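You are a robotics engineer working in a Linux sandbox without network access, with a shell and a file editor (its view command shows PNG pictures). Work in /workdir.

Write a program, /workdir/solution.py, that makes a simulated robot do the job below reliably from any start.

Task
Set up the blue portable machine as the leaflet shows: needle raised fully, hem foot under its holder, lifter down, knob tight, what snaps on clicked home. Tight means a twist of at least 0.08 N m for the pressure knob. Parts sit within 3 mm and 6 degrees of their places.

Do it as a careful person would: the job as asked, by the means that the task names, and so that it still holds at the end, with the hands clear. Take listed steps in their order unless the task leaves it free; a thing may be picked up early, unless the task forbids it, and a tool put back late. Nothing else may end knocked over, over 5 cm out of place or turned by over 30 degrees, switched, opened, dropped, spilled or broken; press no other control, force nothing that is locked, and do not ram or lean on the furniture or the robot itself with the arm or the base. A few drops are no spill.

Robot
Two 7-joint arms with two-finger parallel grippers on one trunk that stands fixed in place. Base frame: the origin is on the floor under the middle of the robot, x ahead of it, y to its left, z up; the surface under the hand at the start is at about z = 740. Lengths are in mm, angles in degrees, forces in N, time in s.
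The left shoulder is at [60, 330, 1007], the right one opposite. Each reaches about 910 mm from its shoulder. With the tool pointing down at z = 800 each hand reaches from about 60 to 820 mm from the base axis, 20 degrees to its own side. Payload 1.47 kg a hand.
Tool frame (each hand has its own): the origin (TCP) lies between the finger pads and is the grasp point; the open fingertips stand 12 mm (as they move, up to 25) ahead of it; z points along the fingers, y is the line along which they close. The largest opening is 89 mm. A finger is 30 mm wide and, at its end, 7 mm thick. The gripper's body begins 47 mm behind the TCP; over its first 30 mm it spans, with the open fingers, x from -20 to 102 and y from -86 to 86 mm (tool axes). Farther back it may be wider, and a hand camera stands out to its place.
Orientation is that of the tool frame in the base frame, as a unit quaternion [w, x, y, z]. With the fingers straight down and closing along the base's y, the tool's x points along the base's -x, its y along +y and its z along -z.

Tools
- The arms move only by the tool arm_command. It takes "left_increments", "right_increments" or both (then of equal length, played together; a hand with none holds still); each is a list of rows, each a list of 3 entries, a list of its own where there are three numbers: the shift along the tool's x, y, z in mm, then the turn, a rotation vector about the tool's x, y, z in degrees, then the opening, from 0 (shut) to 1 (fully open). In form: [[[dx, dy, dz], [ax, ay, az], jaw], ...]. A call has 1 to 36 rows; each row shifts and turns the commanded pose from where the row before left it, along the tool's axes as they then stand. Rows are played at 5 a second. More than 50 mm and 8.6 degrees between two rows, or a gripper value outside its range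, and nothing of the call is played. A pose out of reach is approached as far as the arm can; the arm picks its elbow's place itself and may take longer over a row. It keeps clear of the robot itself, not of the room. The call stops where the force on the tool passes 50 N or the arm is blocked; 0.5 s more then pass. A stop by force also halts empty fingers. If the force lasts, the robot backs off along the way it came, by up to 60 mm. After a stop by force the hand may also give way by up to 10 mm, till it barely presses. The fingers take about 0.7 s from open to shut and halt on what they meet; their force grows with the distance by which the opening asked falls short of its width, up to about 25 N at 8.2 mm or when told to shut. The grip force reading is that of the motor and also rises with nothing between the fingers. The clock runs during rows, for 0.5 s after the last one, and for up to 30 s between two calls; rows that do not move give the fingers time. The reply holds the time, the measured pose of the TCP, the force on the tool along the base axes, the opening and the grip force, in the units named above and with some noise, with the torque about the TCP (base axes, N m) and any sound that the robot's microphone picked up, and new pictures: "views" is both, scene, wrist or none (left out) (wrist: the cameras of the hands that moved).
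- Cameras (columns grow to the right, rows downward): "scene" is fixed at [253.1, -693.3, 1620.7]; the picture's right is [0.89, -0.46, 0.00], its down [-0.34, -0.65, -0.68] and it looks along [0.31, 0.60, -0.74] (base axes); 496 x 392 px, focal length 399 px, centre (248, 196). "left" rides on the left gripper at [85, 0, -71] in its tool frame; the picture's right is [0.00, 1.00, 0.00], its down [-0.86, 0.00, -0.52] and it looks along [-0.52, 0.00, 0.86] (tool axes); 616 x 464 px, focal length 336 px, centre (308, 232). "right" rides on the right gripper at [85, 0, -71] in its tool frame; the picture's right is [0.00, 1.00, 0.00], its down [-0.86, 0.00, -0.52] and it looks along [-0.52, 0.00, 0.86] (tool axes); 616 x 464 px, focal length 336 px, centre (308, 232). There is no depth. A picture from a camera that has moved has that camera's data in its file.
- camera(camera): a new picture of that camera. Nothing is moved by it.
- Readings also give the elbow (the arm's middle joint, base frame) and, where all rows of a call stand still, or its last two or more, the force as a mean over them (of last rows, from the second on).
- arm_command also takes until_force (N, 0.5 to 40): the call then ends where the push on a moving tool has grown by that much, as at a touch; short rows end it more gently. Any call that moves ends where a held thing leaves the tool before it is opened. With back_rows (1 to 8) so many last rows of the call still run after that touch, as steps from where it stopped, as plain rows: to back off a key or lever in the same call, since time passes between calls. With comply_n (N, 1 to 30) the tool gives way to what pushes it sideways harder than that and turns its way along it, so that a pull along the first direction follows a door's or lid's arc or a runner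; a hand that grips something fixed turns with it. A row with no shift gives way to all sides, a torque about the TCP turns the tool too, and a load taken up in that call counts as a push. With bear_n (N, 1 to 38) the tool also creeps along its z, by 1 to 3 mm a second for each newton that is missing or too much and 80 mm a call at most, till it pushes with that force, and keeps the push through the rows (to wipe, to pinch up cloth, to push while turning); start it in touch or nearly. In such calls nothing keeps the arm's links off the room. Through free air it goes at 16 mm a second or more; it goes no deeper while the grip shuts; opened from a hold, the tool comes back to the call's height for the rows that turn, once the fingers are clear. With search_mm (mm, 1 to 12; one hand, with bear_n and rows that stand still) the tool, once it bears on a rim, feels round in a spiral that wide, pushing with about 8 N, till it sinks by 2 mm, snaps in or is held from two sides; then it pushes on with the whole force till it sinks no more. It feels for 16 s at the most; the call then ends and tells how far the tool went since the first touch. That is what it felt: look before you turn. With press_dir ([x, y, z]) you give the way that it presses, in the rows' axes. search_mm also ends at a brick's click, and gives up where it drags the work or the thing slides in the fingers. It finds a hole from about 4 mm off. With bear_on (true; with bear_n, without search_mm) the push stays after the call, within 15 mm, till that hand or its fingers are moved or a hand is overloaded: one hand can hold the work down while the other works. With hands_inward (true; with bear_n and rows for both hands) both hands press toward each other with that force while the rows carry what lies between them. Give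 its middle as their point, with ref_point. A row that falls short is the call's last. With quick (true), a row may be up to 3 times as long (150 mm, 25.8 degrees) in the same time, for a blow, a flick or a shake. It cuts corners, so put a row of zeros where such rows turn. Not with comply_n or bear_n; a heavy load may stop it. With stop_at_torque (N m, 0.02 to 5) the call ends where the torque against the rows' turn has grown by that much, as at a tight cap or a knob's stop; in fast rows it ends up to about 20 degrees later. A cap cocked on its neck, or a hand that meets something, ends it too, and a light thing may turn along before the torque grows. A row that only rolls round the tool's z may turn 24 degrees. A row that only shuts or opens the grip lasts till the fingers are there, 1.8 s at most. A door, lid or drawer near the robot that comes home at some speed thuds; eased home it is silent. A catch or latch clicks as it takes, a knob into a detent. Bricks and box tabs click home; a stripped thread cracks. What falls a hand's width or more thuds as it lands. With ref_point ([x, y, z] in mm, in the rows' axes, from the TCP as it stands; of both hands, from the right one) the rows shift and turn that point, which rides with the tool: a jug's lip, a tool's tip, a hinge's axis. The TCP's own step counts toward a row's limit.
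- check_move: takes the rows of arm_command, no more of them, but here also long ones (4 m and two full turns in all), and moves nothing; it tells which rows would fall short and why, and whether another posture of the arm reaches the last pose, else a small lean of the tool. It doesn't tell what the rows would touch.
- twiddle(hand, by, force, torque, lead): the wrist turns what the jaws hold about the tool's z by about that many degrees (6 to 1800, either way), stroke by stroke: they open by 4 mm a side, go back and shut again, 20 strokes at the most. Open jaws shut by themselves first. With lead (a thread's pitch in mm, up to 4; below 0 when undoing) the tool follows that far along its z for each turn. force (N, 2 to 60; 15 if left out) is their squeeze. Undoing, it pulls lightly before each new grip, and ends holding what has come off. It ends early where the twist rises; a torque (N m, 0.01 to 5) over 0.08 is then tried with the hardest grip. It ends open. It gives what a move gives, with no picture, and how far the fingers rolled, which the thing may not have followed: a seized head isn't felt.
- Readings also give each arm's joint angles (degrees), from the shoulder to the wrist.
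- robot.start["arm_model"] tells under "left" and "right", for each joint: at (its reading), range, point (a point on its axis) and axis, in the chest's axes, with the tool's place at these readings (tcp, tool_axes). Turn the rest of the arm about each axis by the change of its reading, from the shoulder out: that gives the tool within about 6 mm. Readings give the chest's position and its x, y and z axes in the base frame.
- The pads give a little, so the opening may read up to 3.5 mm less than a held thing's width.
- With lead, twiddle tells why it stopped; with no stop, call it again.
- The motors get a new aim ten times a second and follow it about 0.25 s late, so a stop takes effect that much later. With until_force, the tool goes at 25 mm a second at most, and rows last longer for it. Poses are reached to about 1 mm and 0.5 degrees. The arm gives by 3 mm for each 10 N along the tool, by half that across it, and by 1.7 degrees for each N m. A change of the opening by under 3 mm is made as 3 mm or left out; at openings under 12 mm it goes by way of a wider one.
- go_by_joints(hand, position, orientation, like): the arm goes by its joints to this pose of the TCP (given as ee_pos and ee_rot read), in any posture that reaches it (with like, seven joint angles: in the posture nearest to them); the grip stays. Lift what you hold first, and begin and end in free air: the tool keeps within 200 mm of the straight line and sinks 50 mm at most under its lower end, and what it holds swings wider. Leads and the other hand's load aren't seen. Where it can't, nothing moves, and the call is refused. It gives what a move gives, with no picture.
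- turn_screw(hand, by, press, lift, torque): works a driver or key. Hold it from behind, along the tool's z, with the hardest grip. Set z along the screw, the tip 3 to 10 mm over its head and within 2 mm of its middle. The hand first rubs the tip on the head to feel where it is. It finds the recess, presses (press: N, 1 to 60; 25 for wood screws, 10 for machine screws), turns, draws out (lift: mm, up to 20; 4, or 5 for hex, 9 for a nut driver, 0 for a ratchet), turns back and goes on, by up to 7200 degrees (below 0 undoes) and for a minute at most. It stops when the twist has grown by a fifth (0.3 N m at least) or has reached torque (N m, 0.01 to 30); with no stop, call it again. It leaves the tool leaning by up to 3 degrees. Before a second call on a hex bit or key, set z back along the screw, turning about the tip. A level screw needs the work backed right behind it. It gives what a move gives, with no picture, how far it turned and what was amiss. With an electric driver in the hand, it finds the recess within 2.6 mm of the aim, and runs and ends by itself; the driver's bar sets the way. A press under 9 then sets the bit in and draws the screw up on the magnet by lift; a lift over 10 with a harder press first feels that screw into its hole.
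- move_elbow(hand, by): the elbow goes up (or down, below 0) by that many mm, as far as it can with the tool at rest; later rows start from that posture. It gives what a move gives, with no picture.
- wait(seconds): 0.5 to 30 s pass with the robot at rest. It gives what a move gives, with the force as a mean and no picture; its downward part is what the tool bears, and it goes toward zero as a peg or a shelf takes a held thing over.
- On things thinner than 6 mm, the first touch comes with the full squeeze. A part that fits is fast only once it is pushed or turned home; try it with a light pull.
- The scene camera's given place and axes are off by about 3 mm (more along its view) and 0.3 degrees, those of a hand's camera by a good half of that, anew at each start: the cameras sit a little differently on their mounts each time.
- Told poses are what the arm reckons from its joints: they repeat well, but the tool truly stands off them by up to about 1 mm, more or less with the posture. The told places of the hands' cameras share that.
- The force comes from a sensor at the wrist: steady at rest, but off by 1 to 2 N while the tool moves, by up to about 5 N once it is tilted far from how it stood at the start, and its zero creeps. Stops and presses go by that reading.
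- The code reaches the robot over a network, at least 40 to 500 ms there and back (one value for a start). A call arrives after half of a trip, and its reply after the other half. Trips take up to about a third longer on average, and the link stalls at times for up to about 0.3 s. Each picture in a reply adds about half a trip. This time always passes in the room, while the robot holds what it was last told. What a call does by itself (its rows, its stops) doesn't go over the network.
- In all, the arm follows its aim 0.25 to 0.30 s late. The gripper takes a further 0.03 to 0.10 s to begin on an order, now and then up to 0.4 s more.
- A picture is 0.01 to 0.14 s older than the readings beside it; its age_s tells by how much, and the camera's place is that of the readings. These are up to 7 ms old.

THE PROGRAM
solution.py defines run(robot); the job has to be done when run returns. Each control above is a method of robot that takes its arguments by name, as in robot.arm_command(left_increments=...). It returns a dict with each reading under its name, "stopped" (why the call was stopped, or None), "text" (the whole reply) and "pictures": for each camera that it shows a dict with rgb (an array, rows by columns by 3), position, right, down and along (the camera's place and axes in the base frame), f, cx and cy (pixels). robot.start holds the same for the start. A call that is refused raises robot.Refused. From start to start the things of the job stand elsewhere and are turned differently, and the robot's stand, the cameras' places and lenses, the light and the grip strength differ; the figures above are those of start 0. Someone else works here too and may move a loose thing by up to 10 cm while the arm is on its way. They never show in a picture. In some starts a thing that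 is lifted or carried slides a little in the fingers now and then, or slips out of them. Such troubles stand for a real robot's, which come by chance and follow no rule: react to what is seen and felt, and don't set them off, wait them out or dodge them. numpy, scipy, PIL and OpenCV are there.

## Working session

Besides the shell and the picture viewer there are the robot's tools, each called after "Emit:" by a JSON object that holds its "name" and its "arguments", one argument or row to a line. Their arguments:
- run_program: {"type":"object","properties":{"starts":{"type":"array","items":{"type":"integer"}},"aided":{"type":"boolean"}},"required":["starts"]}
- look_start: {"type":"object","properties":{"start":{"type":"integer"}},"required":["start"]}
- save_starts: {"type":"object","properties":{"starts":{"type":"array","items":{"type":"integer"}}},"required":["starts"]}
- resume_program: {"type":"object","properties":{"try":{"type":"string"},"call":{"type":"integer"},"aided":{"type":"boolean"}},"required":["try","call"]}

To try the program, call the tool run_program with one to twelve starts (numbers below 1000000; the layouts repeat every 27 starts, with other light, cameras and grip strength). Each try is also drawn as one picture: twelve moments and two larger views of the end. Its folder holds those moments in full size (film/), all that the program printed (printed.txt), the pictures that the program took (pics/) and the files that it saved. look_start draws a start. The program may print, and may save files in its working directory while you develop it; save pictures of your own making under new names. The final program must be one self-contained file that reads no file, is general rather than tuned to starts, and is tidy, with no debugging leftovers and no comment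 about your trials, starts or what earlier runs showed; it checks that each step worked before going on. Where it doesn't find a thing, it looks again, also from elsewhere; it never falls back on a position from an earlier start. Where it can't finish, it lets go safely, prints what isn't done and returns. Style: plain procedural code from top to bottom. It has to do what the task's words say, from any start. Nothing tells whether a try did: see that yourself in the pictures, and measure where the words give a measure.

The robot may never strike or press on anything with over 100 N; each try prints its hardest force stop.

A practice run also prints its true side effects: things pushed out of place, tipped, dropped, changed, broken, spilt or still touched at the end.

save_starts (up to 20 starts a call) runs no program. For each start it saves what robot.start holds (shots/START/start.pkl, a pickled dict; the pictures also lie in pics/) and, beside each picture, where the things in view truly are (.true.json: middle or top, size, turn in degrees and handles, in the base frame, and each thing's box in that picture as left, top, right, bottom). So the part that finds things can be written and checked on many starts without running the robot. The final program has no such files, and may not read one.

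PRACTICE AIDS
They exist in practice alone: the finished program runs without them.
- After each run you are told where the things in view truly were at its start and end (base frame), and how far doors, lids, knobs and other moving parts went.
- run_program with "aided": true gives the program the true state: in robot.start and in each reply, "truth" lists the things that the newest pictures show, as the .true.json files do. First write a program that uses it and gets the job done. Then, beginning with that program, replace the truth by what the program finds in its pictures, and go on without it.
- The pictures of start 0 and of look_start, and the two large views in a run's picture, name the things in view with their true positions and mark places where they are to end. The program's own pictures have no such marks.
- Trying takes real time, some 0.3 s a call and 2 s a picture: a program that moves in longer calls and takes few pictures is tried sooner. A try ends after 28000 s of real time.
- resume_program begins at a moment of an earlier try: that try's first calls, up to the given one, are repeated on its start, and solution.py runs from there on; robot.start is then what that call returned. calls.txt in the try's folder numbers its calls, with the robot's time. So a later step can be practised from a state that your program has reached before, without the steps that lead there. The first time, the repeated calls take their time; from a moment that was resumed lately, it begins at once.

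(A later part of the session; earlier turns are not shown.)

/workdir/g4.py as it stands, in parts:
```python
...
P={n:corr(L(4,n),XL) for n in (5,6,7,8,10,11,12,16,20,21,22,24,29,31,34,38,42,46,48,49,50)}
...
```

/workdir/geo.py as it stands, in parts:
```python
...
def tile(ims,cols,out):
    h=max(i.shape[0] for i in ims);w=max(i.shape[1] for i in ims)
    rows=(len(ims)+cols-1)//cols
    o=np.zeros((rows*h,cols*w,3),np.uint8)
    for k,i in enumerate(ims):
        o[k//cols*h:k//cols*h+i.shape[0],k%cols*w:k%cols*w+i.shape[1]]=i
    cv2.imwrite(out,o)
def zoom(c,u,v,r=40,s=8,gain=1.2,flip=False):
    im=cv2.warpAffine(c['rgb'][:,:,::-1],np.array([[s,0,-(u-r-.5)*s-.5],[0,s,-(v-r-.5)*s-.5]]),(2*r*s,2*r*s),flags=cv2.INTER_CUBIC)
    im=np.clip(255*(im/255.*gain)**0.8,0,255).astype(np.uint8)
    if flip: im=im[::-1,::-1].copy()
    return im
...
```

```bash
cd /workdir; cat geo.py; cat fitl.py; cat calib.py; cat g4.py; cat fing.py; cat e3.py; cat mont2.py
```

```text
import numpy as np, json, cv2
def load(f):
    f=f.replace('.png','').replace('.json','')
    d=json.load(open(f+'.json'))
    c={k:np.array(v,float) if isinstance(v,list) else v for k,v in d.items()}
    c['rgb']=cv2.imread(f+'.png')[:,:,::-1].copy()
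    return c
def ray(c,u,v):
    d=c['along']+c['right']*(u-c['cx'])/c['f']+c['down']*(v-c['cy'])/c['f']
    return d/np.linalg.norm(d)
def onplane(c,u,v,val,ax=2):
    d=ray(c,u,v); return c['position']+d*(val-c['position'][ax])/d[ax]
def proj(c,P):
    P=np.asarray(P,float)-c['position']
    z=P@c['along']
    return np.stack([c['cx']+c['f']*(P@c['right'])/z,c['cy']+c['f']*(P@c['down'])/z],-1)
def tri(obs):
    M=np.zeros((3,3));b=np.zeros(3)
    for c,u,v in obs:
        d=ray(c,u,v);Q=np.eye(3)-np.outer(d,d);M+=Q;b+=Q@c['position']
    p=np.linalg.solve(M,b)
    return p,[np.round(proj(c,p)-[u,v],1).tolist() for c,u,v in obs]
def ortho(c,o,ex,ey,w,h,res):
    o,ex,ey=[np.array(v,float) for v in (o,ex,ey)]
    u,v=np.meshgrid((np.arange(int(w/res))+.5)*res,(np.arange(int(h/res))+.5)*res)
    uv=proj(c,o+u[...,None]*ex+v[...,None]*ey).astype(np.float32)
    return cv2.remap(c['rgb'],uv[...,0]-OFF,uv[...,1]-OFF,cv2.INTER_CUBIC)
OFF=0.5
def gridview(c,ax,val,lo,hi,res=0.15,step=10,gain=1.2):
    """plane ax=val; ax=2: lo/hi=(x,y) shown with x up,y left; ax=0: (z,y); ax=1: (z,x) with x to the right"""
    if ax==2: o=[hi[0],hi[1],val];ex=[0,-1,0];ey=[-1,0,0]
    if ax==0: o=[val,hi[1],hi[0]];ex=[0,-1,0];ey=[0,0,-1]
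    if ax==1: o=[hi[1],val,hi[0]];ex=[-1,0,0];ey=[0,0,-1]
    im=ortho(c,o,ex,ey,hi[1]-lo[1],hi[0]-lo[0],res)[:,:,::-1]
    im=np.clip(255*(im/255.*gain)**0.8,0,255).astype(np.uint8).copy()
    ov=im.copy()
    for a in np.arange(np.ceil(lo[0]/step)*step,hi[0],step):
        r=int((hi[0]-a)/res);cv2.line(ov,(0,r),(9999,r),(0,255,0),1);cv2.putText(im,'%g'%a,(0,r-2),0,0.45,(0,255,255),1);cv2.putText(ov,'%g'%a,(0,r-2),0,0.45,(0,255,255),1)
    for b in np.arange(np.ceil(lo[1]/step)*step,hi[1],step):
        r=int((hi[1]-b)/res);cv2.line(ov,(r,0),(r,9999),(0,255,0),1);cv2.putText(im,'%g'%b,(r+2,12),0,0.45,(0,255,255),1);cv2.putText(ov,'%g'%b,(r+2,12),0,0.45,(0,255,255),1)
    return cv2.addWeighted(im,0.7,ov,0.3,0)
def tile(ims,cols,out):
    h=max(i.shape[0] for i in ims);w=max(i.shape[1] for i in ims)
    rows=(len(ims)+cols-1)//cols
    o=np.zeros((rows*h,cols*w,3),np.uint8)
    for k,i in enumerate(ims):
        o[k//cols*h:k//cols*h+i.shape[0],k%cols*w:k%cols*w+i.shape[1]]=i
    cv2.imwrite(out,o)
def zoom(c,u,v,r=40,s=8,gain=1.2,flip=False):
    im=cv2.warpAffine(c['rgb'][:,:,::-1],np.array([[s,0,-(u-r-.5)*s-.5],[0,s,-(v-r-.5)*s-.5]]),(2*r*s,2*r*s),flags=cv2.INTER_CUBIC)
    im=np.clip(255*(im/255.*gain)**0.8,0,255).astype(np.uint8)
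    if flip: im=im[::-1,::-1].copy()
    return im
def L(run,n):
    import glob
    return load(glob.glob(f'/workdir/runs/{run:03d}_*/pics/{n:03d}_*.png')[0])
from geo import *
from scipy.optimize import least_squares
from scipy.ndimage import map_coordinates
def circle(c,r,n=48,a0=0,a1=360,ex=(1,0,0),ey=(0,1,0)):
    a=np.radians(np.linspace(a0,a1,n,endpoint=False));ex=np.array(ex,float);ey=np.array(ey,float)
    return np.array(c,float)+r*(np.outer(np.cos(a),ex)+np.outer(np.sin(a),ey)), -np.outer(np.sin(a),ex)+np.outer(np.cos(a),ey)
def seg(a,b,n=12,m=0.08):
    a,b=np.array(a,float),np.array(b,float);t=np.linspace(m,1-m,n)[:,None]
    return a+(b-a)*t,np.tile((b-a)/np.linalg.norm(b-a),(n,1))
def cat(*ms): return np.vstack([m[0] for m in ms]),np.vstack([m[1] for m in ms])
def rect(x0,x1,y0,y1,z,n=12):
    p=[(x0,y0,z),(x1,y0,z),(x1,y1,z),(x0,y1,z)]
    return cat(*[seg(p[i],p[(i+1)%4],n) for i in range(4)])
def sm(c):
    if 'sm' not in c: c['sm']=cv2.GaussianBlur(np.sqrt(c['rgb'].astype(np.float32))*16,(0,0),0.7)
    return c['sm']
def find_edges(c,P,T,reach):
    uv=proj(c,P);t=proj(c,P+T*0.1)-uv;t/=np.linalg.norm(t,axis=1)[:,None]+1e-9
    n=np.c_[-t[:,1],t[:,0]]
    s=np.arange(-reach-1,reach+1.01,0.25)
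    prof=0
    for k in (-1,0,1):
        g=(uv[:,None]+n[:,None]*s[None,:,None]+t[:,None]*k-0.5).astype(np.float32)
        prof=prof+cv2.remap(sm(c),g[...,0],g[...,1],cv2.INTER_CUBIC,borderMode=cv2.BORDER_REPLICATE)/3
    d=np.linalg.norm(prof[:,4:]-prof[:,:-4],axis=2);s=s[2:-2]
    pk=(d[:,1:-1]>=d[:,:-2])&(d[:,1:-1]>=d[:,2:])
    sc=np.where(pk,d[:,1:-1]*np.exp(-0.5*(s[1:-1]/reach)**2),0)
    i=sc.argmax(1)+1;r=np.arange(len(i))
    a,b,e=d[r,i-1],d[r,i],d[r,i+1]
    off=s[i]+0.25*0.5*(a-e)/np.minimum(a-2*b+e,-1e-6)
    ok=(sc.max(1)>4)&(uv[:,0]>3)&(uv[:,1]>3)&(uv[:,0]<c['rgb'].shape[1]-3)&(uv[:,1]<c['rgb'].shape[0]-3)
    return uv+n*off[:,None],n,ok
def fit(model,x0,pics,reaches=(5,3,2,1.5),show=None,r=50,s=6):
    x=np.array(x0,float)
    for reach in reaches:
        E=[find_edges(c,*model(x,k),reach) for k,c in enumerate(pics)]
        def res(x): return np.concatenate([np.sum((proj(c,model(x,k)[0])-e)*n,1)[ok] for k,(c,(e,n,ok)) in enumerate(zip(pics,E))])
        o=least_squares(res,x,loss='cauchy',f_scale=max(0.4,reach/5));x=o.x
    print(np.round(x,2),'med',np.median(np.abs(o.fun)).round(2),len(o.fun))
    if show is not None:
        for k,c in enumerate(pics): show.append(overlay(c,model(x,k)[0],r,s))
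    return x
def overlay(c,P,r=50,s=6,ctr=None):
    uv=proj(c,P);m=np.round((uv.max(0)+uv.min(0))/2).astype(int) if ctr is None else np.array(ctr)
    im=zoom(c,m[0],m[1],r,s)
    for p in (uv-m+r)*s-0.5: cv2.circle(im,(int(round(p[0]*8)),int(round(p[1]*8))),8,(0,255,0),-1,cv2.LINE_AA,3)
    return im
from geo import *
import glob,sys
from scipy.optimize import least_squares
from scipy.spatial.transform import Rotation as Rot
def axes(c):
    Rm=np.array([c['right'],c['down'],c['along']]).T
    u,s,vt=np.linalg.svd(Rm);return u@vt
def corr(c,x):
    R=axes(c);d=dict(c);d['position']=c['position']+R@x[:3]
    R=R@Rot.from_rotvec(np.radians(x[3:6])).as_matrix()
    d['right'],d['down'],d['along']=R.T
    if len(x)>6: d['f']=c['f']*(1+x[6]/100)
    return d
def rays(c,uv):
    d=c['along']+np.outer((uv[:,0]-c['cx'])/c['f'],c['right'])+np.outer((uv[:,1]-c['cy'])/c['f'],c['down'])
    return d/np.linalg.norm(d,axis=1)[:,None]
def epi(a,b,ua,ub):
    t=b['position']-a['position'];t/=np.linalg.norm(t)
    da,db=rays(a,ua),rays(b,ub)
    na=np.cross(t,da);nb=np.cross(t,db)
    return a['f']*np.sum(na*db,1)/np.sqrt(np.sum(na*na,1)+np.sum(nb*nb,1))
def calib(files,nx=7):
    C=[load(f) for f in files];sift=cv2.SIFT_create(contrastThreshold=0.02)
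    K=[]
    for c in C:
        g=cv2.cvtColor(c['rgb'],cv2.COLOR_RGB2GRAY)
        m=np.full(g.shape,255,np.uint8);m[280:,:185]=0;m[280:,420:]=0
        k,d=sift.detectAndCompute(g,m);K.append((np.array([p.pt for p in k])+0.25,d))
    pairs=[];bf=cv2.BFMatcher()
    for i in range(len(C)):
        for j in range(i):
            if np.linalg.norm(C[i]['position']-C[j]['position'])<25: continue
            m=[a for a,b in bf.knnMatch(K[i][1],K[j][1],2) if a.distance<0.65*b.distance]
            if len(m)<5: continue
            ua=K[i][0][[a.queryIdx for a in m]];ub=K[j][0][[a.trainIdx for a in m]]
            ok=np.abs(epi(C[i],C[j],ua,ub))<8
            if ok.sum()>=5: pairs.append((i,j,ua[ok][:60],ub[ok][:60]))
    def res(x):
        D=[corr(c,x) for c in C]
        return np.concatenate([epi(D[i],D[j],a,b) for i,j,a,b in pairs])
    r=least_squares(res,np.zeros(nx),loss='cauchy',f_scale=0.5)
    print(len(pairs),len(r.fun),'med before',np.median(np.abs(res(r.x*0))),'after',np.median(np.abs(r.fun)),r.x.round(2))
    return r.x
if __name__=='__main__':
    for h in ('left','right'):
        fs=sorted(glob.glob(f'runs/00[34]_start0/pics/*{h}.png'))
        fs=[f for f in fs if '/000_' not in f]
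        calib(fs,7);calib(fs,6)
from geo import *
from calib import corr
XL=np.array([1.96,-0.14,-0.12,-0.12,-0.03,-0.09])
P={n:corr(L(4,n),XL) for n in (5,6,7,8,10,11,12,16,20,21,22,24,29,31,34,38,42,46,48,49,50)}
P.update({n:L(4,n) for n in (56,57,61,62,66,67,69,73,74,80,81,85,89,90)})
Q={n:corr(L(5,n),XL) for n in (7,11,14,18,90,93,97,102,30,33,37,40,25)}
def local(c,o,yaw):
    a=np.radians(yaw);R=np.array([[np.cos(a),-np.sin(a),0],[np.sin(a),np.cos(a),0],[0,0,1]]);d=dict(c)
    d['position']=R.T@(c['position']-o)
    for k in('right','down','along'): d[k]=R.T@c[k]
    return d
from fitl import *
from calib import corr
from scipy.spatial.transform import Rotation as Rot
import pickle
def toolcam(c):
    d=dict(c);d['position']=np.array([85,0,-71.]);d['right']=np.array([0,1.,0]);d['down']=np.array([-0.8563,0,-0.5165]);d['along']=np.array([-0.5165,0,0.8563]);return d
def jgo(h, P, R, views=True):
    q0 = np.array(S['last'][h + '_joint angles'])
    Q = postures(h, np.array(P, float), R)
    if not len(Q): print('no posture', P); return
    f = frames(h, Q)
    cost = np.maximum(0, 25 - np.minimum(Q - LO, HI - Q)).sum(1) * 5 + 0.1 * np.abs(Q - q0).sum(1) - 0.3 * f['E'][:, 2] + 0.3 * np.abs(Q[:, 2])
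    q = Q[cost.argmin()]
    x, y, z, w = Rot.from_matrix(R).as_quat()
    t0 = S['last']['clock']
    try:
        r = note(S['robot'].go_by_joints(hand=h, position=list(map(float, P)), orientation=[w, x, y, z], like=q.tolist()))
    except S['robot'].Refused as e:
        print('refused', e, q0, q); return
    print(h, np.round(P, 1), S[h + 'p'], 'ang %.2f' % np.degrees(Rot.from_matrix(R.T @ S[h + 'R']).magnitude()), q.round(), (np.array(r[h + '_joint angles']) - q).round(1), 'dq', np.abs(q - q0).max().round(), 'dt %.1f' % (r['clock'] - t0), r['stopped'])
    return r
def jview(h, target, dist, az=0, tilt=0, roll=0):
    R = ori(az, tilt, roll)
    jgo(h, pose_for_view(target, dist, R), R)
    S['robot'].wait(seconds=0.5)
    cam(h)
def run(robot):
    begin(robot)
    jgo('right', A(400, -330, 1150), ori(0, 20, 90))
    r = jgo('right', A(400, -330, 1150), ori(0, 31, 180))
    print(r['text'])
    h = 'left'
    jgo(h, A(480, 280, 1000), ori(0, 31, -90))
    jview(h, (566, 304, 758), 200, 0, 31, 180)
    jview(h, (566, 304, 758), 135, 0, 31, 180)
    jview(h, (640, 295, 750), 145, 0, 31, 180)
    jview(h, (700, 263, 760), 140, 0, 31, 180)
    jview(h, (566, 304, 758), 150, 21, 70, 180)
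    jview(h, (566, 304, 758), 150, 21, 0, 180)
    jgo(h, A(520, 280, 950), ori(30, 10, -90))
    jview(h, (566, 304, 758), 140, 111, 10, 0)
    jview(h, (566, 304, 758), 150, 111, 30, 0)
    jview(h, (640, 295, 750), 150, 60, 30, 0)
    jview(h, (700, 263, 750), 150, 40, 30, 0)
    jgo(h, A(480, 200, 1000), ori(0, 31, -90))
    for roll in (-90, -180):
        jgo(h, A(480, -40, 930), ori(-60, 75, roll))
        for jaw in (1, 0.3, 0):
            move(h, jaw=jaw, still=5)
            if jaw == 1:
                jview('right', (470, -20, 930), 330, 30, 31, 180)
                jview('right', (480, -40, 930), 200, 30, 40, 180)
            else: cam('right')
            cam('left')
        move(h, jaw=1, still=5)
        jgo('right', A(400, -330, 1150), ori(0, 31, 180))
    cam('scene')
    jgo(h, A(480, 200, 1000), ori(0, 31, -90))
    jgo(h, A(500, 100, 900), ori(0, 30, 0))
    jview(h, (690, 36, 815), 190, 0, 48)
    jview(h, (690, 36, 815), 200, 20, 48)
    jview(h, (690, 36, 815), 200, -25, 48)
    jgo(h, A(560, 170, 950), ori(-30, 31, -90))
    jview(h, (690, 36, 815), 190, -60, 85, 180)
import sys,cv2,numpy as np,json
def mont(files,cols,out,gain=1.0):
    ims=[]
    for f in files:
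        im=cv2.imread(f)
        d=json.load(open(f[:-4]+'.json'))
        flip=d['down'][2]>0.2 or (abs(d['down'][2])<=0.2 and d['down'][0]>0)
        if flip: im=im[::-1,::-1].copy()
        im=np.clip(im*gain,0,255).astype(np.uint8)
        cv2.putText(im,f.split('/')[-1][:-4]+(' flipped' if flip else ''),(3,14),0,0.5,(0,255,255),1)
        ims.append(im)
    h=max(i.shape[0] for i in ims);w=max(i.shape[1] for i in ims)
    rows=(len(ims)+cols-1)//cols
    o=np.zeros((rows*h,cols*w,3),np.uint8)
    for k,i in enumerate(ims):
        o[k//cols*h:k//cols*h+i.shape[0],k%cols*w:k%cols*w+i.shape[1]]=i
    cv2.imwrite(out,o)
if __name__=='__main__':
    mont(sys.argv[4:],int(sys.argv[2]),sys.argv[1],float(sys.argv[3]))
```

```bash
cd /workdir; ls runs/*/ start0/pics; ls runs/004*/pics runs/005*/pics | tr '\n' ' '; cat shots/0/pics/000_scene.true.json | head -c 5000
```

```text
runs/002_start1/:
pics

runs/003_start0/:
calls.txt
film
film.png
pics
printed.txt
solution.py

runs/004_start0/:
calls.txt
film
film.png
pics
printed.txt
solution.py

runs/005_start0/:
calls.txt
film
film.png
pics
printed.txt
solution.py

start0/pics:
000_left.json
000_left.png
000_right.json
000_right.png
000_scene.json
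000_scene.png
runs/004_start0/pics: 000_left.json 000_left.png 000_right.json 000_right.png 000_scene.json 000_scene.png 005_left.json 005_left.png 006_left.json 006_left.png 007_left.json 007_left.png 008_left.json 008_left.png 010_left.json 010_left.png 011_left.json 011_left.png 012_left.json 012_left.png 016_left.json 016_left.png 020_left.json 020_left.png 021_left.json 021_left.png 022_left.json 022_left.png 024_left.json 024_left.png 029_left.json 029_left.png 031_left.json 031_left.png 034_left.json 034_left.png 038_left.json 038_left.png 042_left.json 042_left.png 046_left.json 046_left.png 048_left.json 048_left.png 049_left.json 049_left.png 050_left.json 050_left.png 056_right.json 056_right.png 057_right.json 057_right.png 061_right.json 061_right.png 062_right.json 062_right.png 066_right.json 066_right.png 067_right.json 067_right.png 069_right.json 069_right.png 073_right.json 073_right.png 074_right.json 074_right.png 080_right.json 080_right.png 081_right.json 081_right.png 085_right.json 085_right.png 089_right.json 089_right.png 090_right.json 090_right.png  runs/005_start0/pics: 000_left.json 000_left.png 000_right.json 000_right.png 000_scene.json 000_scene.png 007_left.json 007_left.png 011_left.json 011_left.png 014_left.json 014_left.png 018_left.json 018_left.png 021_left.json 021_left.png 025_left.json 025_left.png 030_left.json 030_left.png 033_left.json 033_left.png 037_left.json 037_left.png 040_left.json 040_left.png 048_right.json 048_right.png 051_right.json 051_right.png 052_left.json 052_left.png 055_right.json 055_right.png 056_left.json 056_left.png 058_right.json 058_right.png 059_left.json 059_left.png 068_right.json 068_right.png 072_right.json 072_right.png 073_left.json 073_left.png 075_right.json 075_right.png 076_left.json 076_left.png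 079_right.json 079_right.png 080_left.json 080_left.png 084_scene.json 084_scene.png 090_left.json 090_left.png 093_left.json 093_left.png 097_left.json 097_left.png 102_left.json 102_left.png {"time_s": 0.0, "things": [{"name": "bobbin case", "centre": [637.0, 330.0, 750.0], "size": [33.0, 33.0, 13.0], "yaw": -69.0, "tilt": 0, "foot_top_z": [744.0, 757.0], "box": [206, 131, 215, 139]}, {"name": "wound bobbin", "centre": [652.0, 260.0, 750.0], "size": [21.0, 20.0, 12.0], "yaw": -69.0, "tilt": 0, "foot_top_z": [744.0, 755.0], "box": [220, 142, 226, 149]}, {"name": "bed extension", "centre": [412.0, -81.0, 765.0], "size": [57.0, 130.0, 50.0], "yaw": 164.0, "tilt": 0, "foot_top_z": [740.0, 790.0], "box": [180, 219, 208, 271]}, {"name": "rolled hem foot", "centre": [566.0, 304.0, 758.0], "size": [15.0, 37.0, 5.0], "yaw": -69.0, "tilt": 0, "foot_top_z": [756.0, 761.0]}, {"name": "spool felt", "centre": [559.0, -401.0, 754.0], "size": [30.0, 29.0, 5.0], "yaw": -67.0, "tilt": 0, "foot_top_z": [752.0, 757.0], "box": [301, 318, 314, 332]}, {"name": "cotton reel", "centre": [675.0, -353.0, 765.0], "size": [30.0, 29.0, 42.0], "yaw": -67.0, "tilt": 0, "foot_top_z": [744.0, 786.0], "box": [330, 276, 345, 295]}, {"name": "spool felt", "centre": [584.0, -461.0, 754.0], "size": [30.0, 29.0, 5.0], "yaw": -67.0, "tilt": 0, "foot_top_z": [752.0, 757.0], "box": [325, 336, 339, 350]}, {"name": "cotton reel", "centre": [700.0, -413.0, 765.0], "size": [30.0, 29.0, 42.0], "yaw": -67.0, "tilt": 0, "foot_top_z": [744.0, 786.0], "box": [353, 291, 370, 312]}, {"name": "hook cover", "centre": [853.0, 69.0, 746.0], "size": [73.0, 48.0, 12.0], "yaw": -155.0, "tilt": 0, "foot_top_z": [740.0, 752.0]}, {"name": "unwound bobbin", "centre": [596.0, 239.0, 750.0], "size": [21.0, 20.0, 12.0], "yaw": -69.0,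 "tilt": 0, "foot_top_z": [744.0, 755.0], "box": [207, 151, 213, 158]}, {"name": "pressure knob", "centre": [707.0, 263.0, 752.0], "size": [26.0, 26.0, 16.0], "yaw": -69.0, "tilt": 0, "foot_top_z": [744.0, 760.0], "box": [234, 136, 241, 144]}, {"name": "spool post", "centre": [730.0, -330.0, 784.0], "size": [16.0, 16.0, 75.0], "yaw": -67.0, "tilt": 0, "foot_top_z": [747.0, 822.0], "box": [346, 256, 356, 274]}, {"name": "spool cap", "centre": [616.0, -377.0, 751.0], "size": [32.0, 30.0, 14.0], "yaw": -67.0, "tilt": 0, "foot_top_z": [744.0, 758.0], "box": [315, 301, 329, 314]}, {"name": "spool post", "centre": [749.0, -376.0, 784.0], "size": [16.0, 16.0, 75.0], "yaw": -67.0, "tilt": 0, "foot_top_z": [747.0, 822.0], "box": [364, 267, 375, 286]}, {"name": "spool cap", "centre": [641.0, -437.0, 751.0], "size": [32.0, 30.0, 14.0], "yaw": -67.0, "tilt": 0, "foot_top_z": [744.0, 758.0], "box": [339, 318, 353, 332]}, {"name": "balance wheel", "centre": [698.0, -239.0, 926.0], "handles": [[698.0, -239.0, 926.0]], "moves": "turns", "axis": [0.0, -1.0, 0.0], "pivot": [698.0, -239.0, 926.0], "now": -0.0, "shut_open": [0.0, 200.0], "box": [316, 195, 341, 218]}]}
```

View /workdir/start0/pics/000_scene.png

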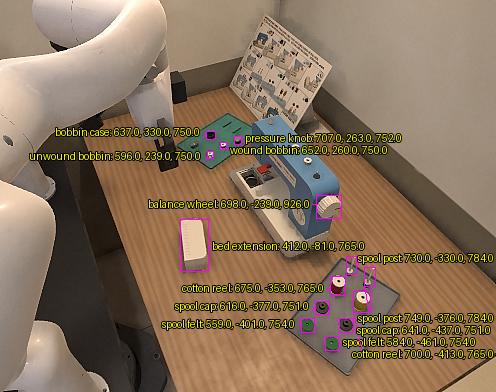

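```bash
cd /workdir; d=runs/004_start0/pics; python3 mont2.py tmp/m1.png 3 1.2 $d/005_left.png $d/010_left.png $d/016_left.png $d/020_left.png $d/024_left.png $d/029_left.png $d/034_left.png $d/042_left.png $d/048_left.png; python3 mont2.py tmp/m2.png 3 1.2 $d/056_right.png $d/061_right.png $d/066_right.png $d/069_right.png $d/073_right.png $d/080_right.png $d/085_right.png $d/089_right.png runs/005_start0/pics/102_left.png
```

```text
(no output)
```

View /workdir/tmp/m1.png

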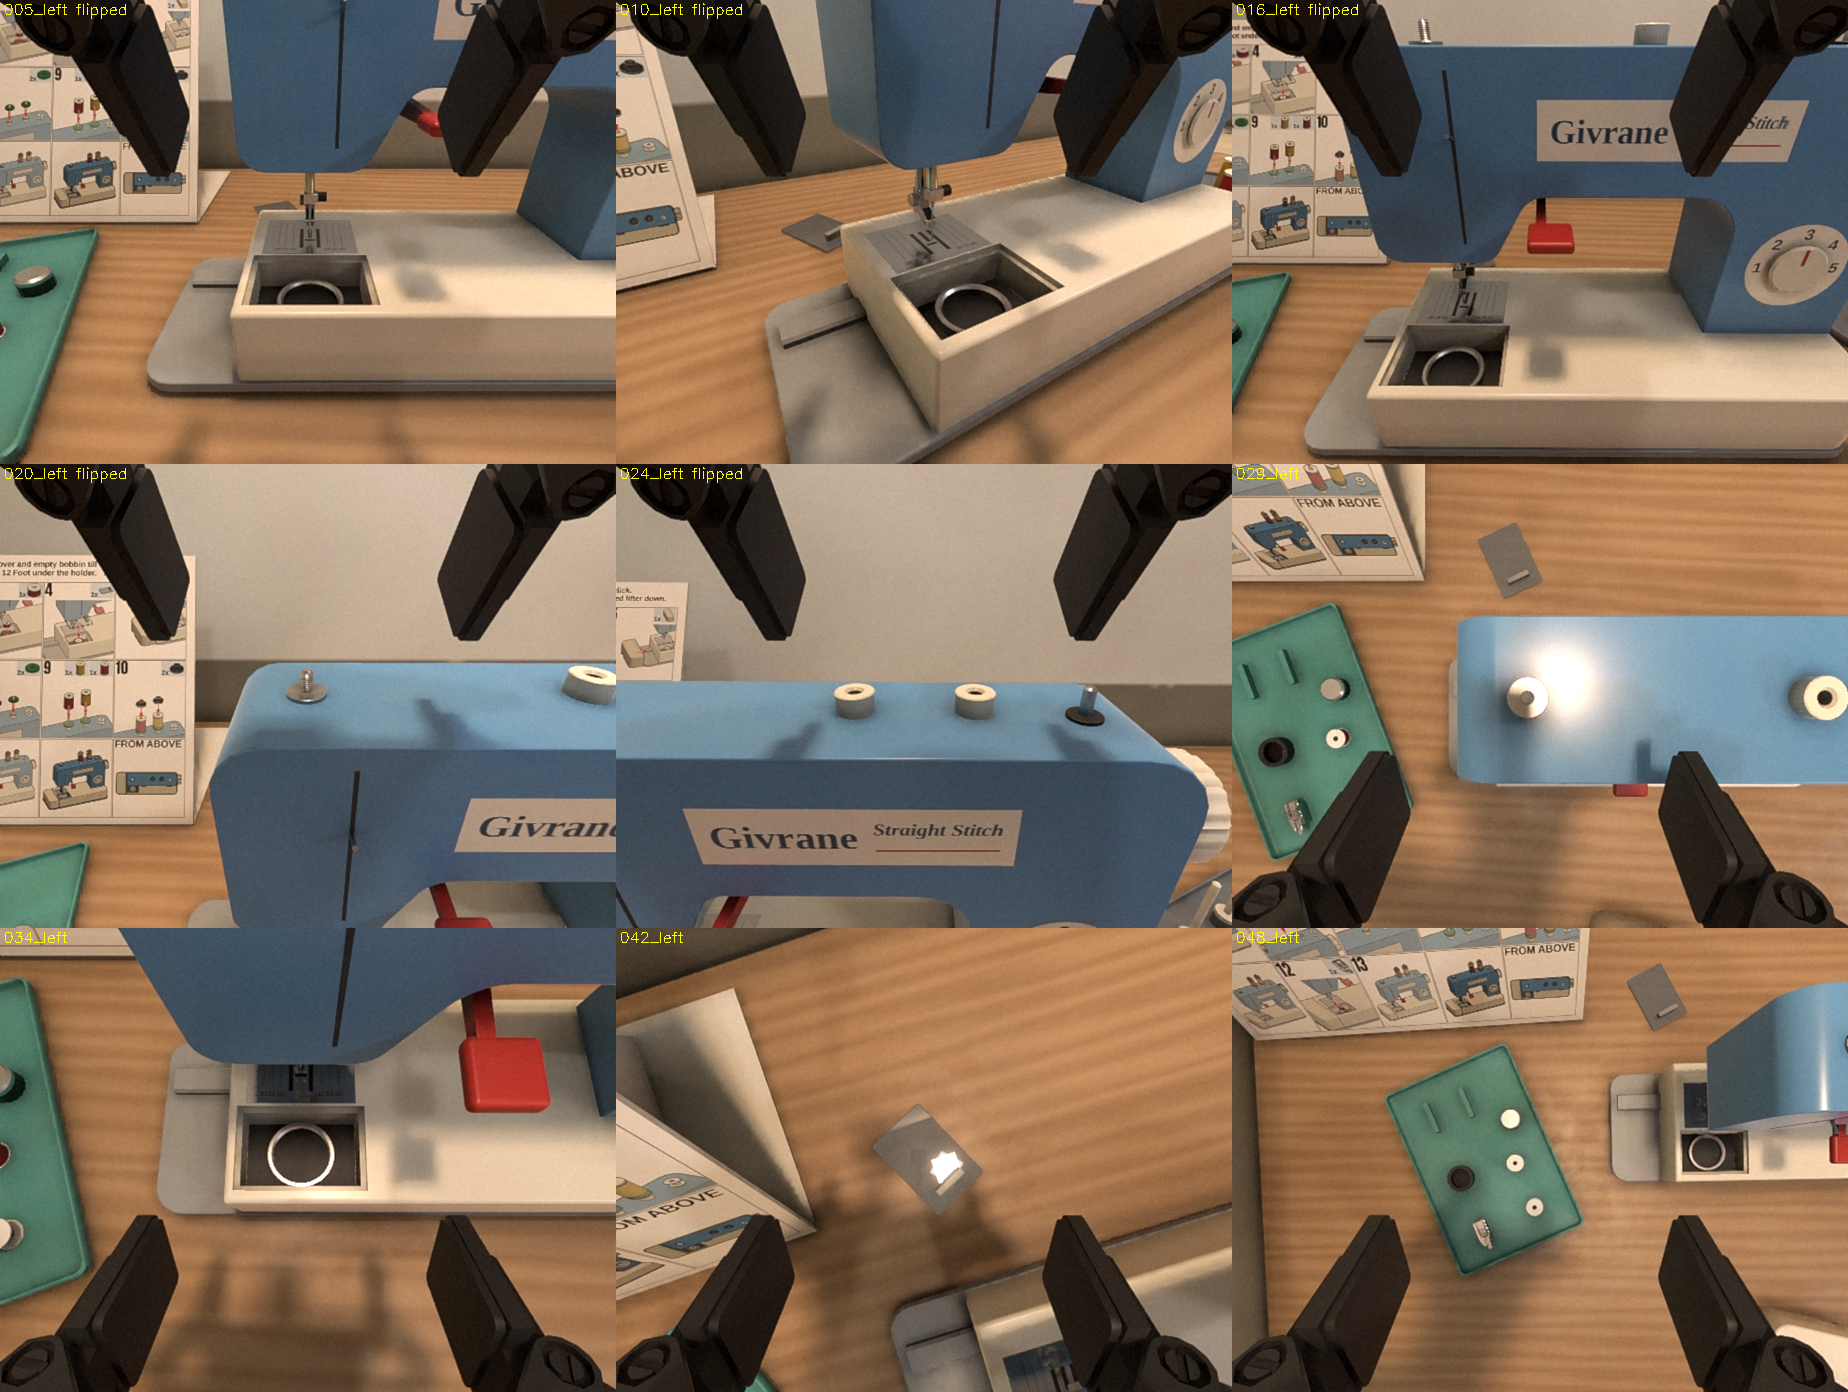

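View /workdir/tmp/m2.png

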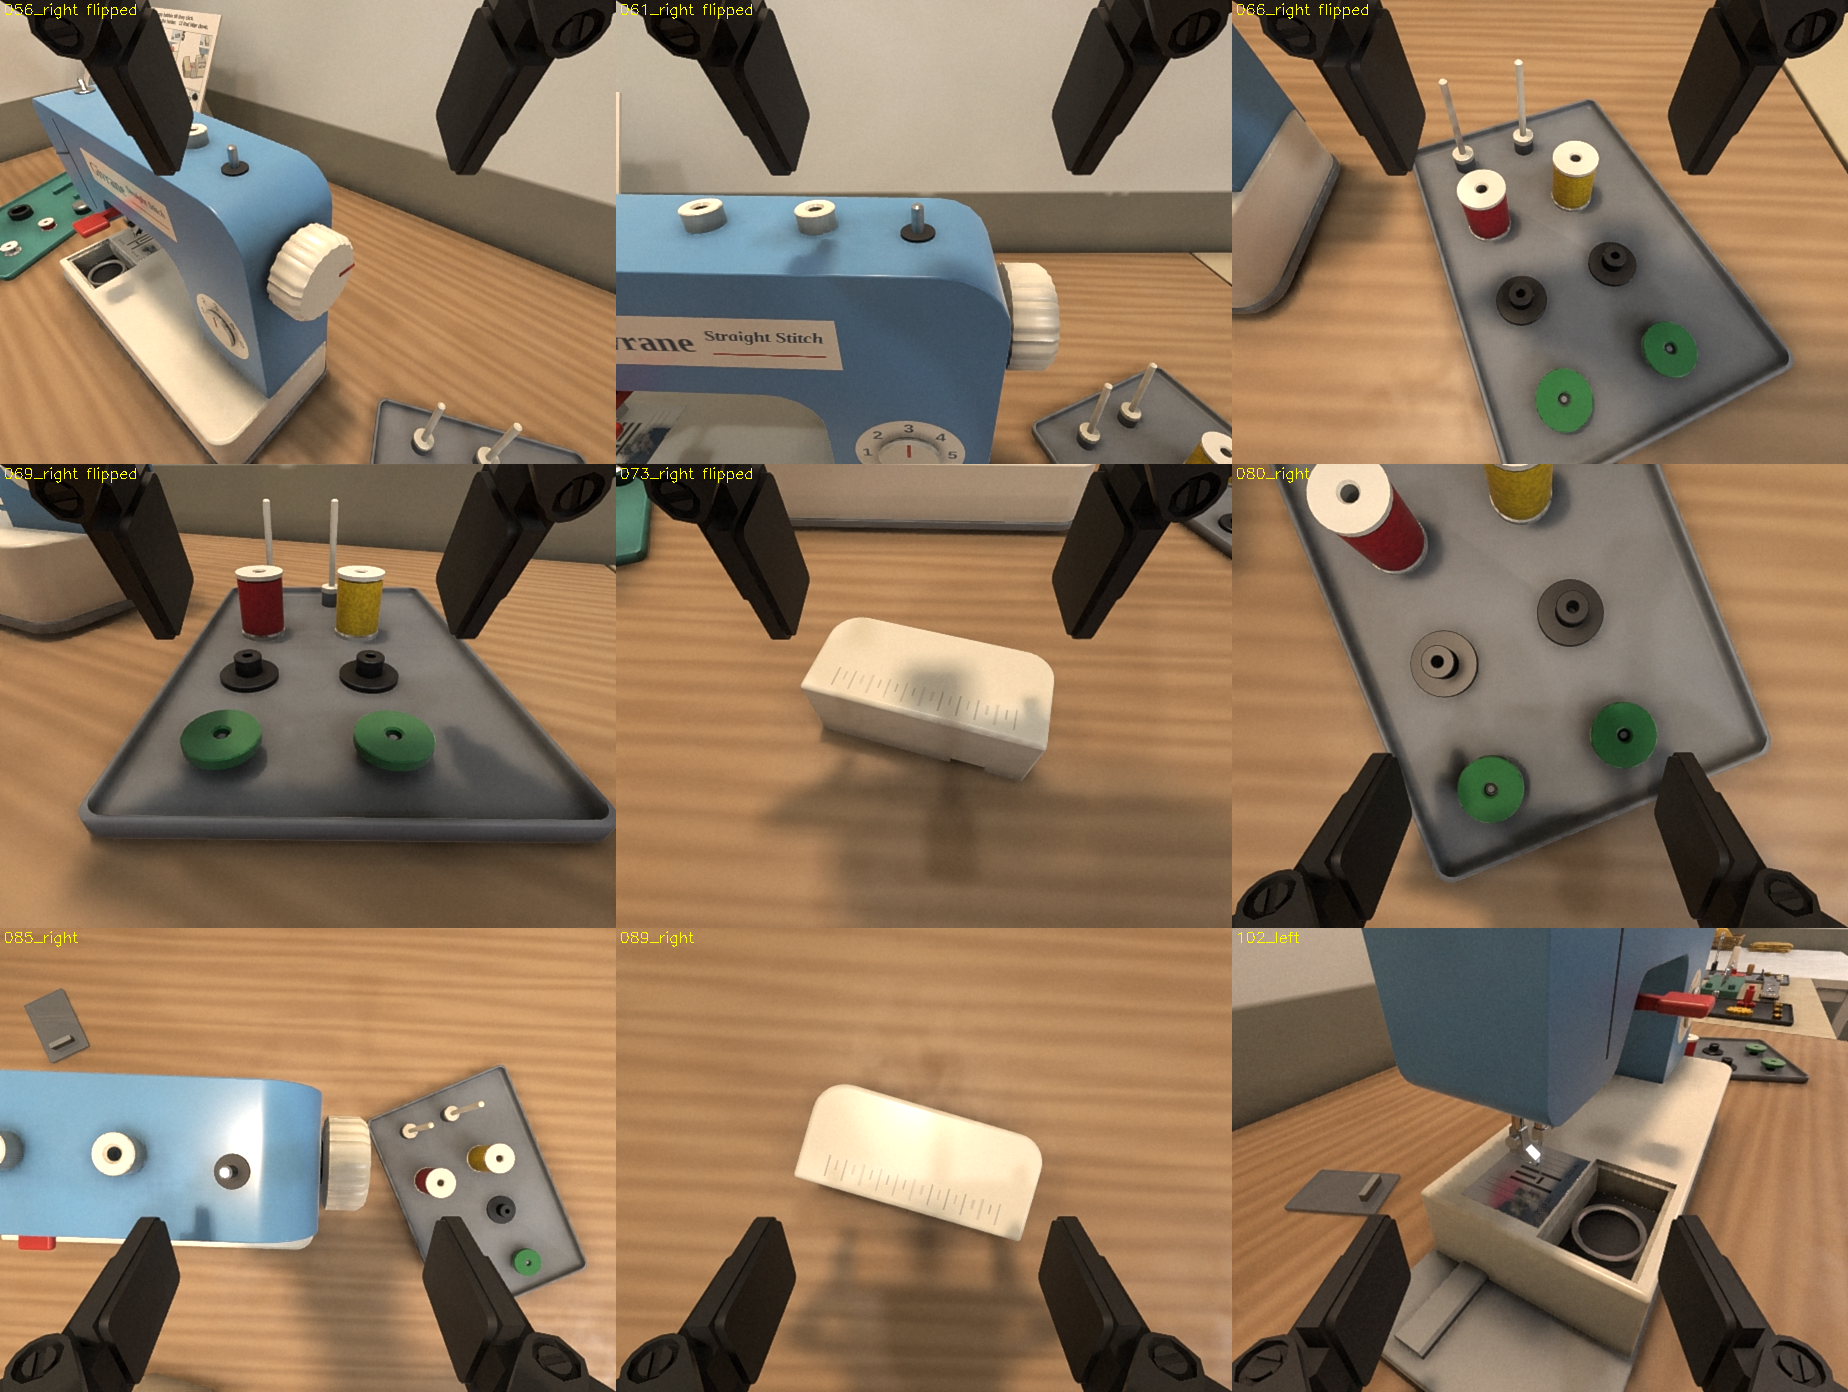

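```bash
cd /workdir; d=runs/005_start0/pics; python3 mont2.py tmp/m1.png 3 1.2 $d/007_left.png $d/011_left.png $d/014_left.png $d/021_left.png $d/033_left.png $d/037_left.png $d/051_right.png $d/056_left.png $d/090_left.png; ls tmp | head -50; cat runs/003_start0/printed.txt | head -30
```

```text
l.txt
m.png
m1.png
m2.png
m3.png
left to [ 450.  300. 1150.] at [ 449.8  300.  1150.4] ang 0.3 F [0.3, -0.5, 0.1] T [0.07, 0.04, 0.04] w 88.7 0.1 J [51.4, -46.8, -28.2, 129.9, -35.9, 67.6, -147.2] stop None t 1.5
left to [ 712.9  375.  1065.7] at [ 713.8  374.3 1066.8] ang 0.2 F [-0.4, 0.3, -0.1] T [-0.03, -0.06, -0.02] w 88.7 0.1 J [118.5, -29.6, -108.8, 94.0, -37.9, 48.3, -161.7] stop None t 3.7
left to [ 942.   505.  1064.2] at [ 840.5  447.5 1065. ] ang 0.4 F [0.1, -0.2, -0.3] T [0.01, -0.01, -0.01] w 88.7 0.0 J [152.2, -64.8, -102.5, 32.1, -68.2, 74.6, -175.3] stop None t 5.8
left to [ 942.   375.  1064.2] at [ 841.5  447.2 1064.4] ang 0.5 F [0.3, -0.3, 0.0] T [0.04, 0.04, 0.03] w 88.7 0.1 J [152.9, -65.0, -102.7, 31.1, -68.3, 74.7, -175.5] stop None t 6.8
left to [ 942.   245.  1064.2] at [ 848.2  429.6 1063.8] ang 0.7 F [0.1, 0.0, -0.4] T [0.0, -0.01, -0.01] w 88.7 0.1 J [157.8, -69.1, -88.3, 25.2, -84.8, 79.1, -175.2] stop None t 8.2
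left to [896.3 245.  998.5] at [ 863.   363.7 1040.7] ang 0.5 F [0.2, -0.5, 0.3] T [0.05, 0.04, 0.04] w 88.7 0.0 J [166.0, -71.1, -89.7, 21.3, -87.4, 77.5, -171.7] stop None t 9.4
left to [896.3 375.  998.5] at [ 863.5  365.6 1038.8] ang 0.6 F [-0.2, 0.0, -0.2] T [0.0, -0.04, 0.0] w 88.7 0.2 J [166.1, -71.2, -89.8, 21.0, -87.4, 77.3, -171.8] stop None t 10.4
left to [896.3 505.  998.5] at [ 864.4  372.5 1035.9] ang 0.7 F [0.2, -0.3, -0.4] T [0.04, 0.0, 0.02] w 88.7 0.1 J [165.6, -71.6, -89.7, 20.8, -87.3, 77.0, -172.4] stop None t 11.5
left to [845.  505.  924.6] at [848.4 481.9 941.3] ang 0.5 F [0.2, 0.0, -0.1] T [-0.01, 0.02, -0.01] w 88.7 0.1 J [139.9, -77.3, -93.6, 49.2, -83.3, 65.9, -170.3] stop stopped in row 4 (left hand): the arm was blocked (forearm on something outside); the commanded pose is now the measured one t 13.3
left to [845.  375.  924.6] at [845.5 377.  925.5] ang 0.1 F [-0.1, -0.3, 0.1] T [0.03, -0.01, 0.02] w 88.7 0.1 J [141.9, -75.7, -96.3, 60.3, -86.4, 64.1, -155.7] stop None t 14.9
left to [845.  245.  924.6] at [845.6 248.2 923.8] ang 0.6 F [0.4, 0.4, -0.3] T [-0.01, 0.01, -0.02] w 88.7 0.0 J [154.3, -74.1, -99.3, 58.5, -88.7, 65.7, -144.3] stop None t 16.3
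left to [ 450.  200. 1150.] at [ 447.4  200.6 1150.1] ang 0.6 F [-0.3, -0.8, -0.3] T [0.11, -0.04, 0.0] w 88.7 0.1 J [119.1, -49.5, -56.1, 95.5, -42.7, 110.7, -123.6] stop None t 19.5
```

View /workdir/tmp/m1.png

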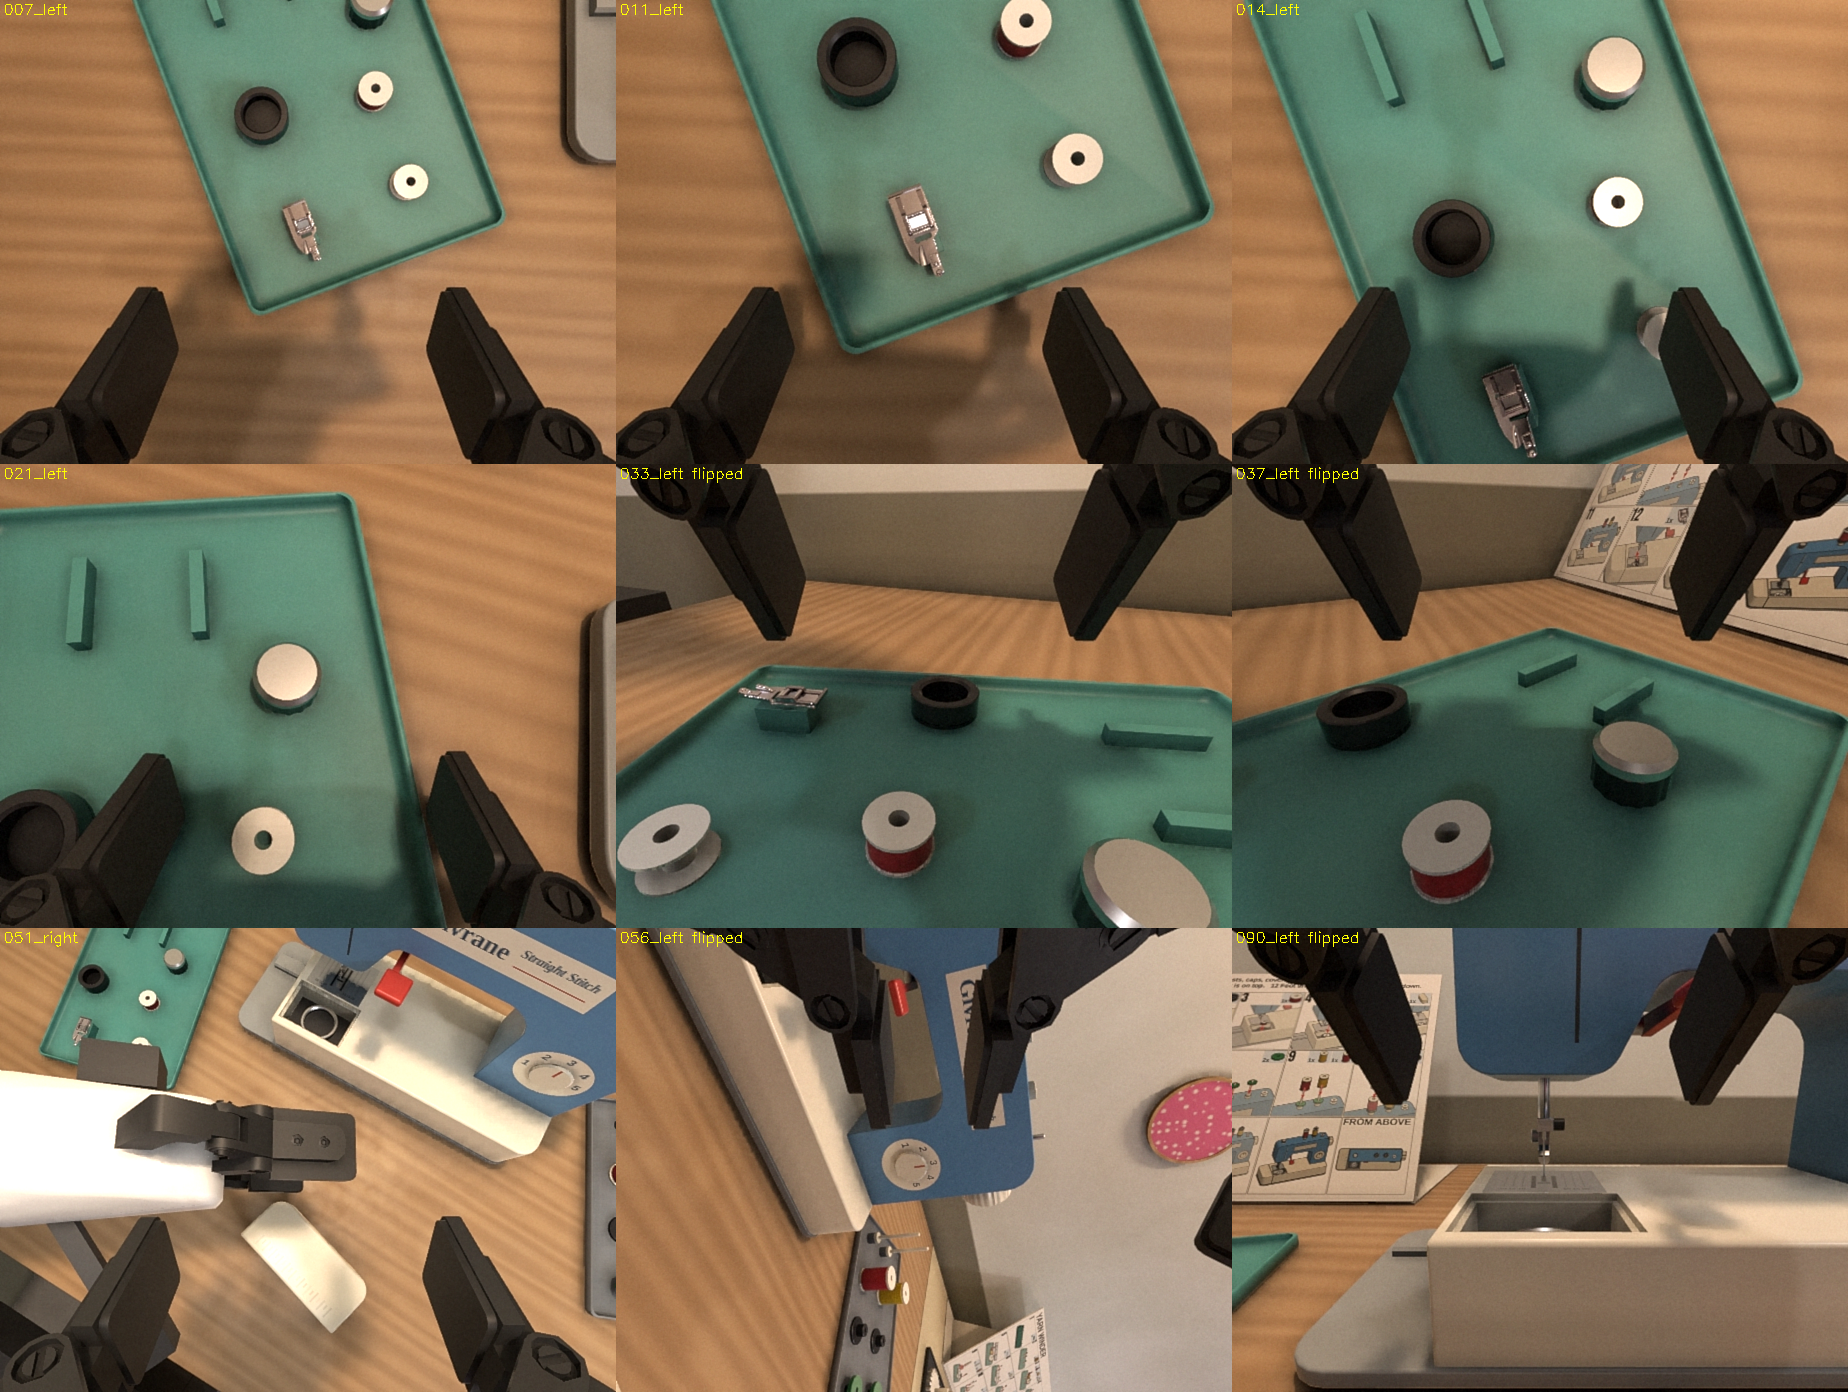

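```bash
cd /workdir; cat > t1.py <<'E'
from fing import *
from g4 import *
ims=[]
for c in (P[48],P[24],P[89]):
    ims+= [zoom(c,135,345,70,4,2.0),zoom(c,475,345,70,4,2.0)]
tile([ims[i] for i in (0,2,4,1,3,5)],3,'tmp/m.png')
E
python3 t1.py
```

```text
(no output)
```

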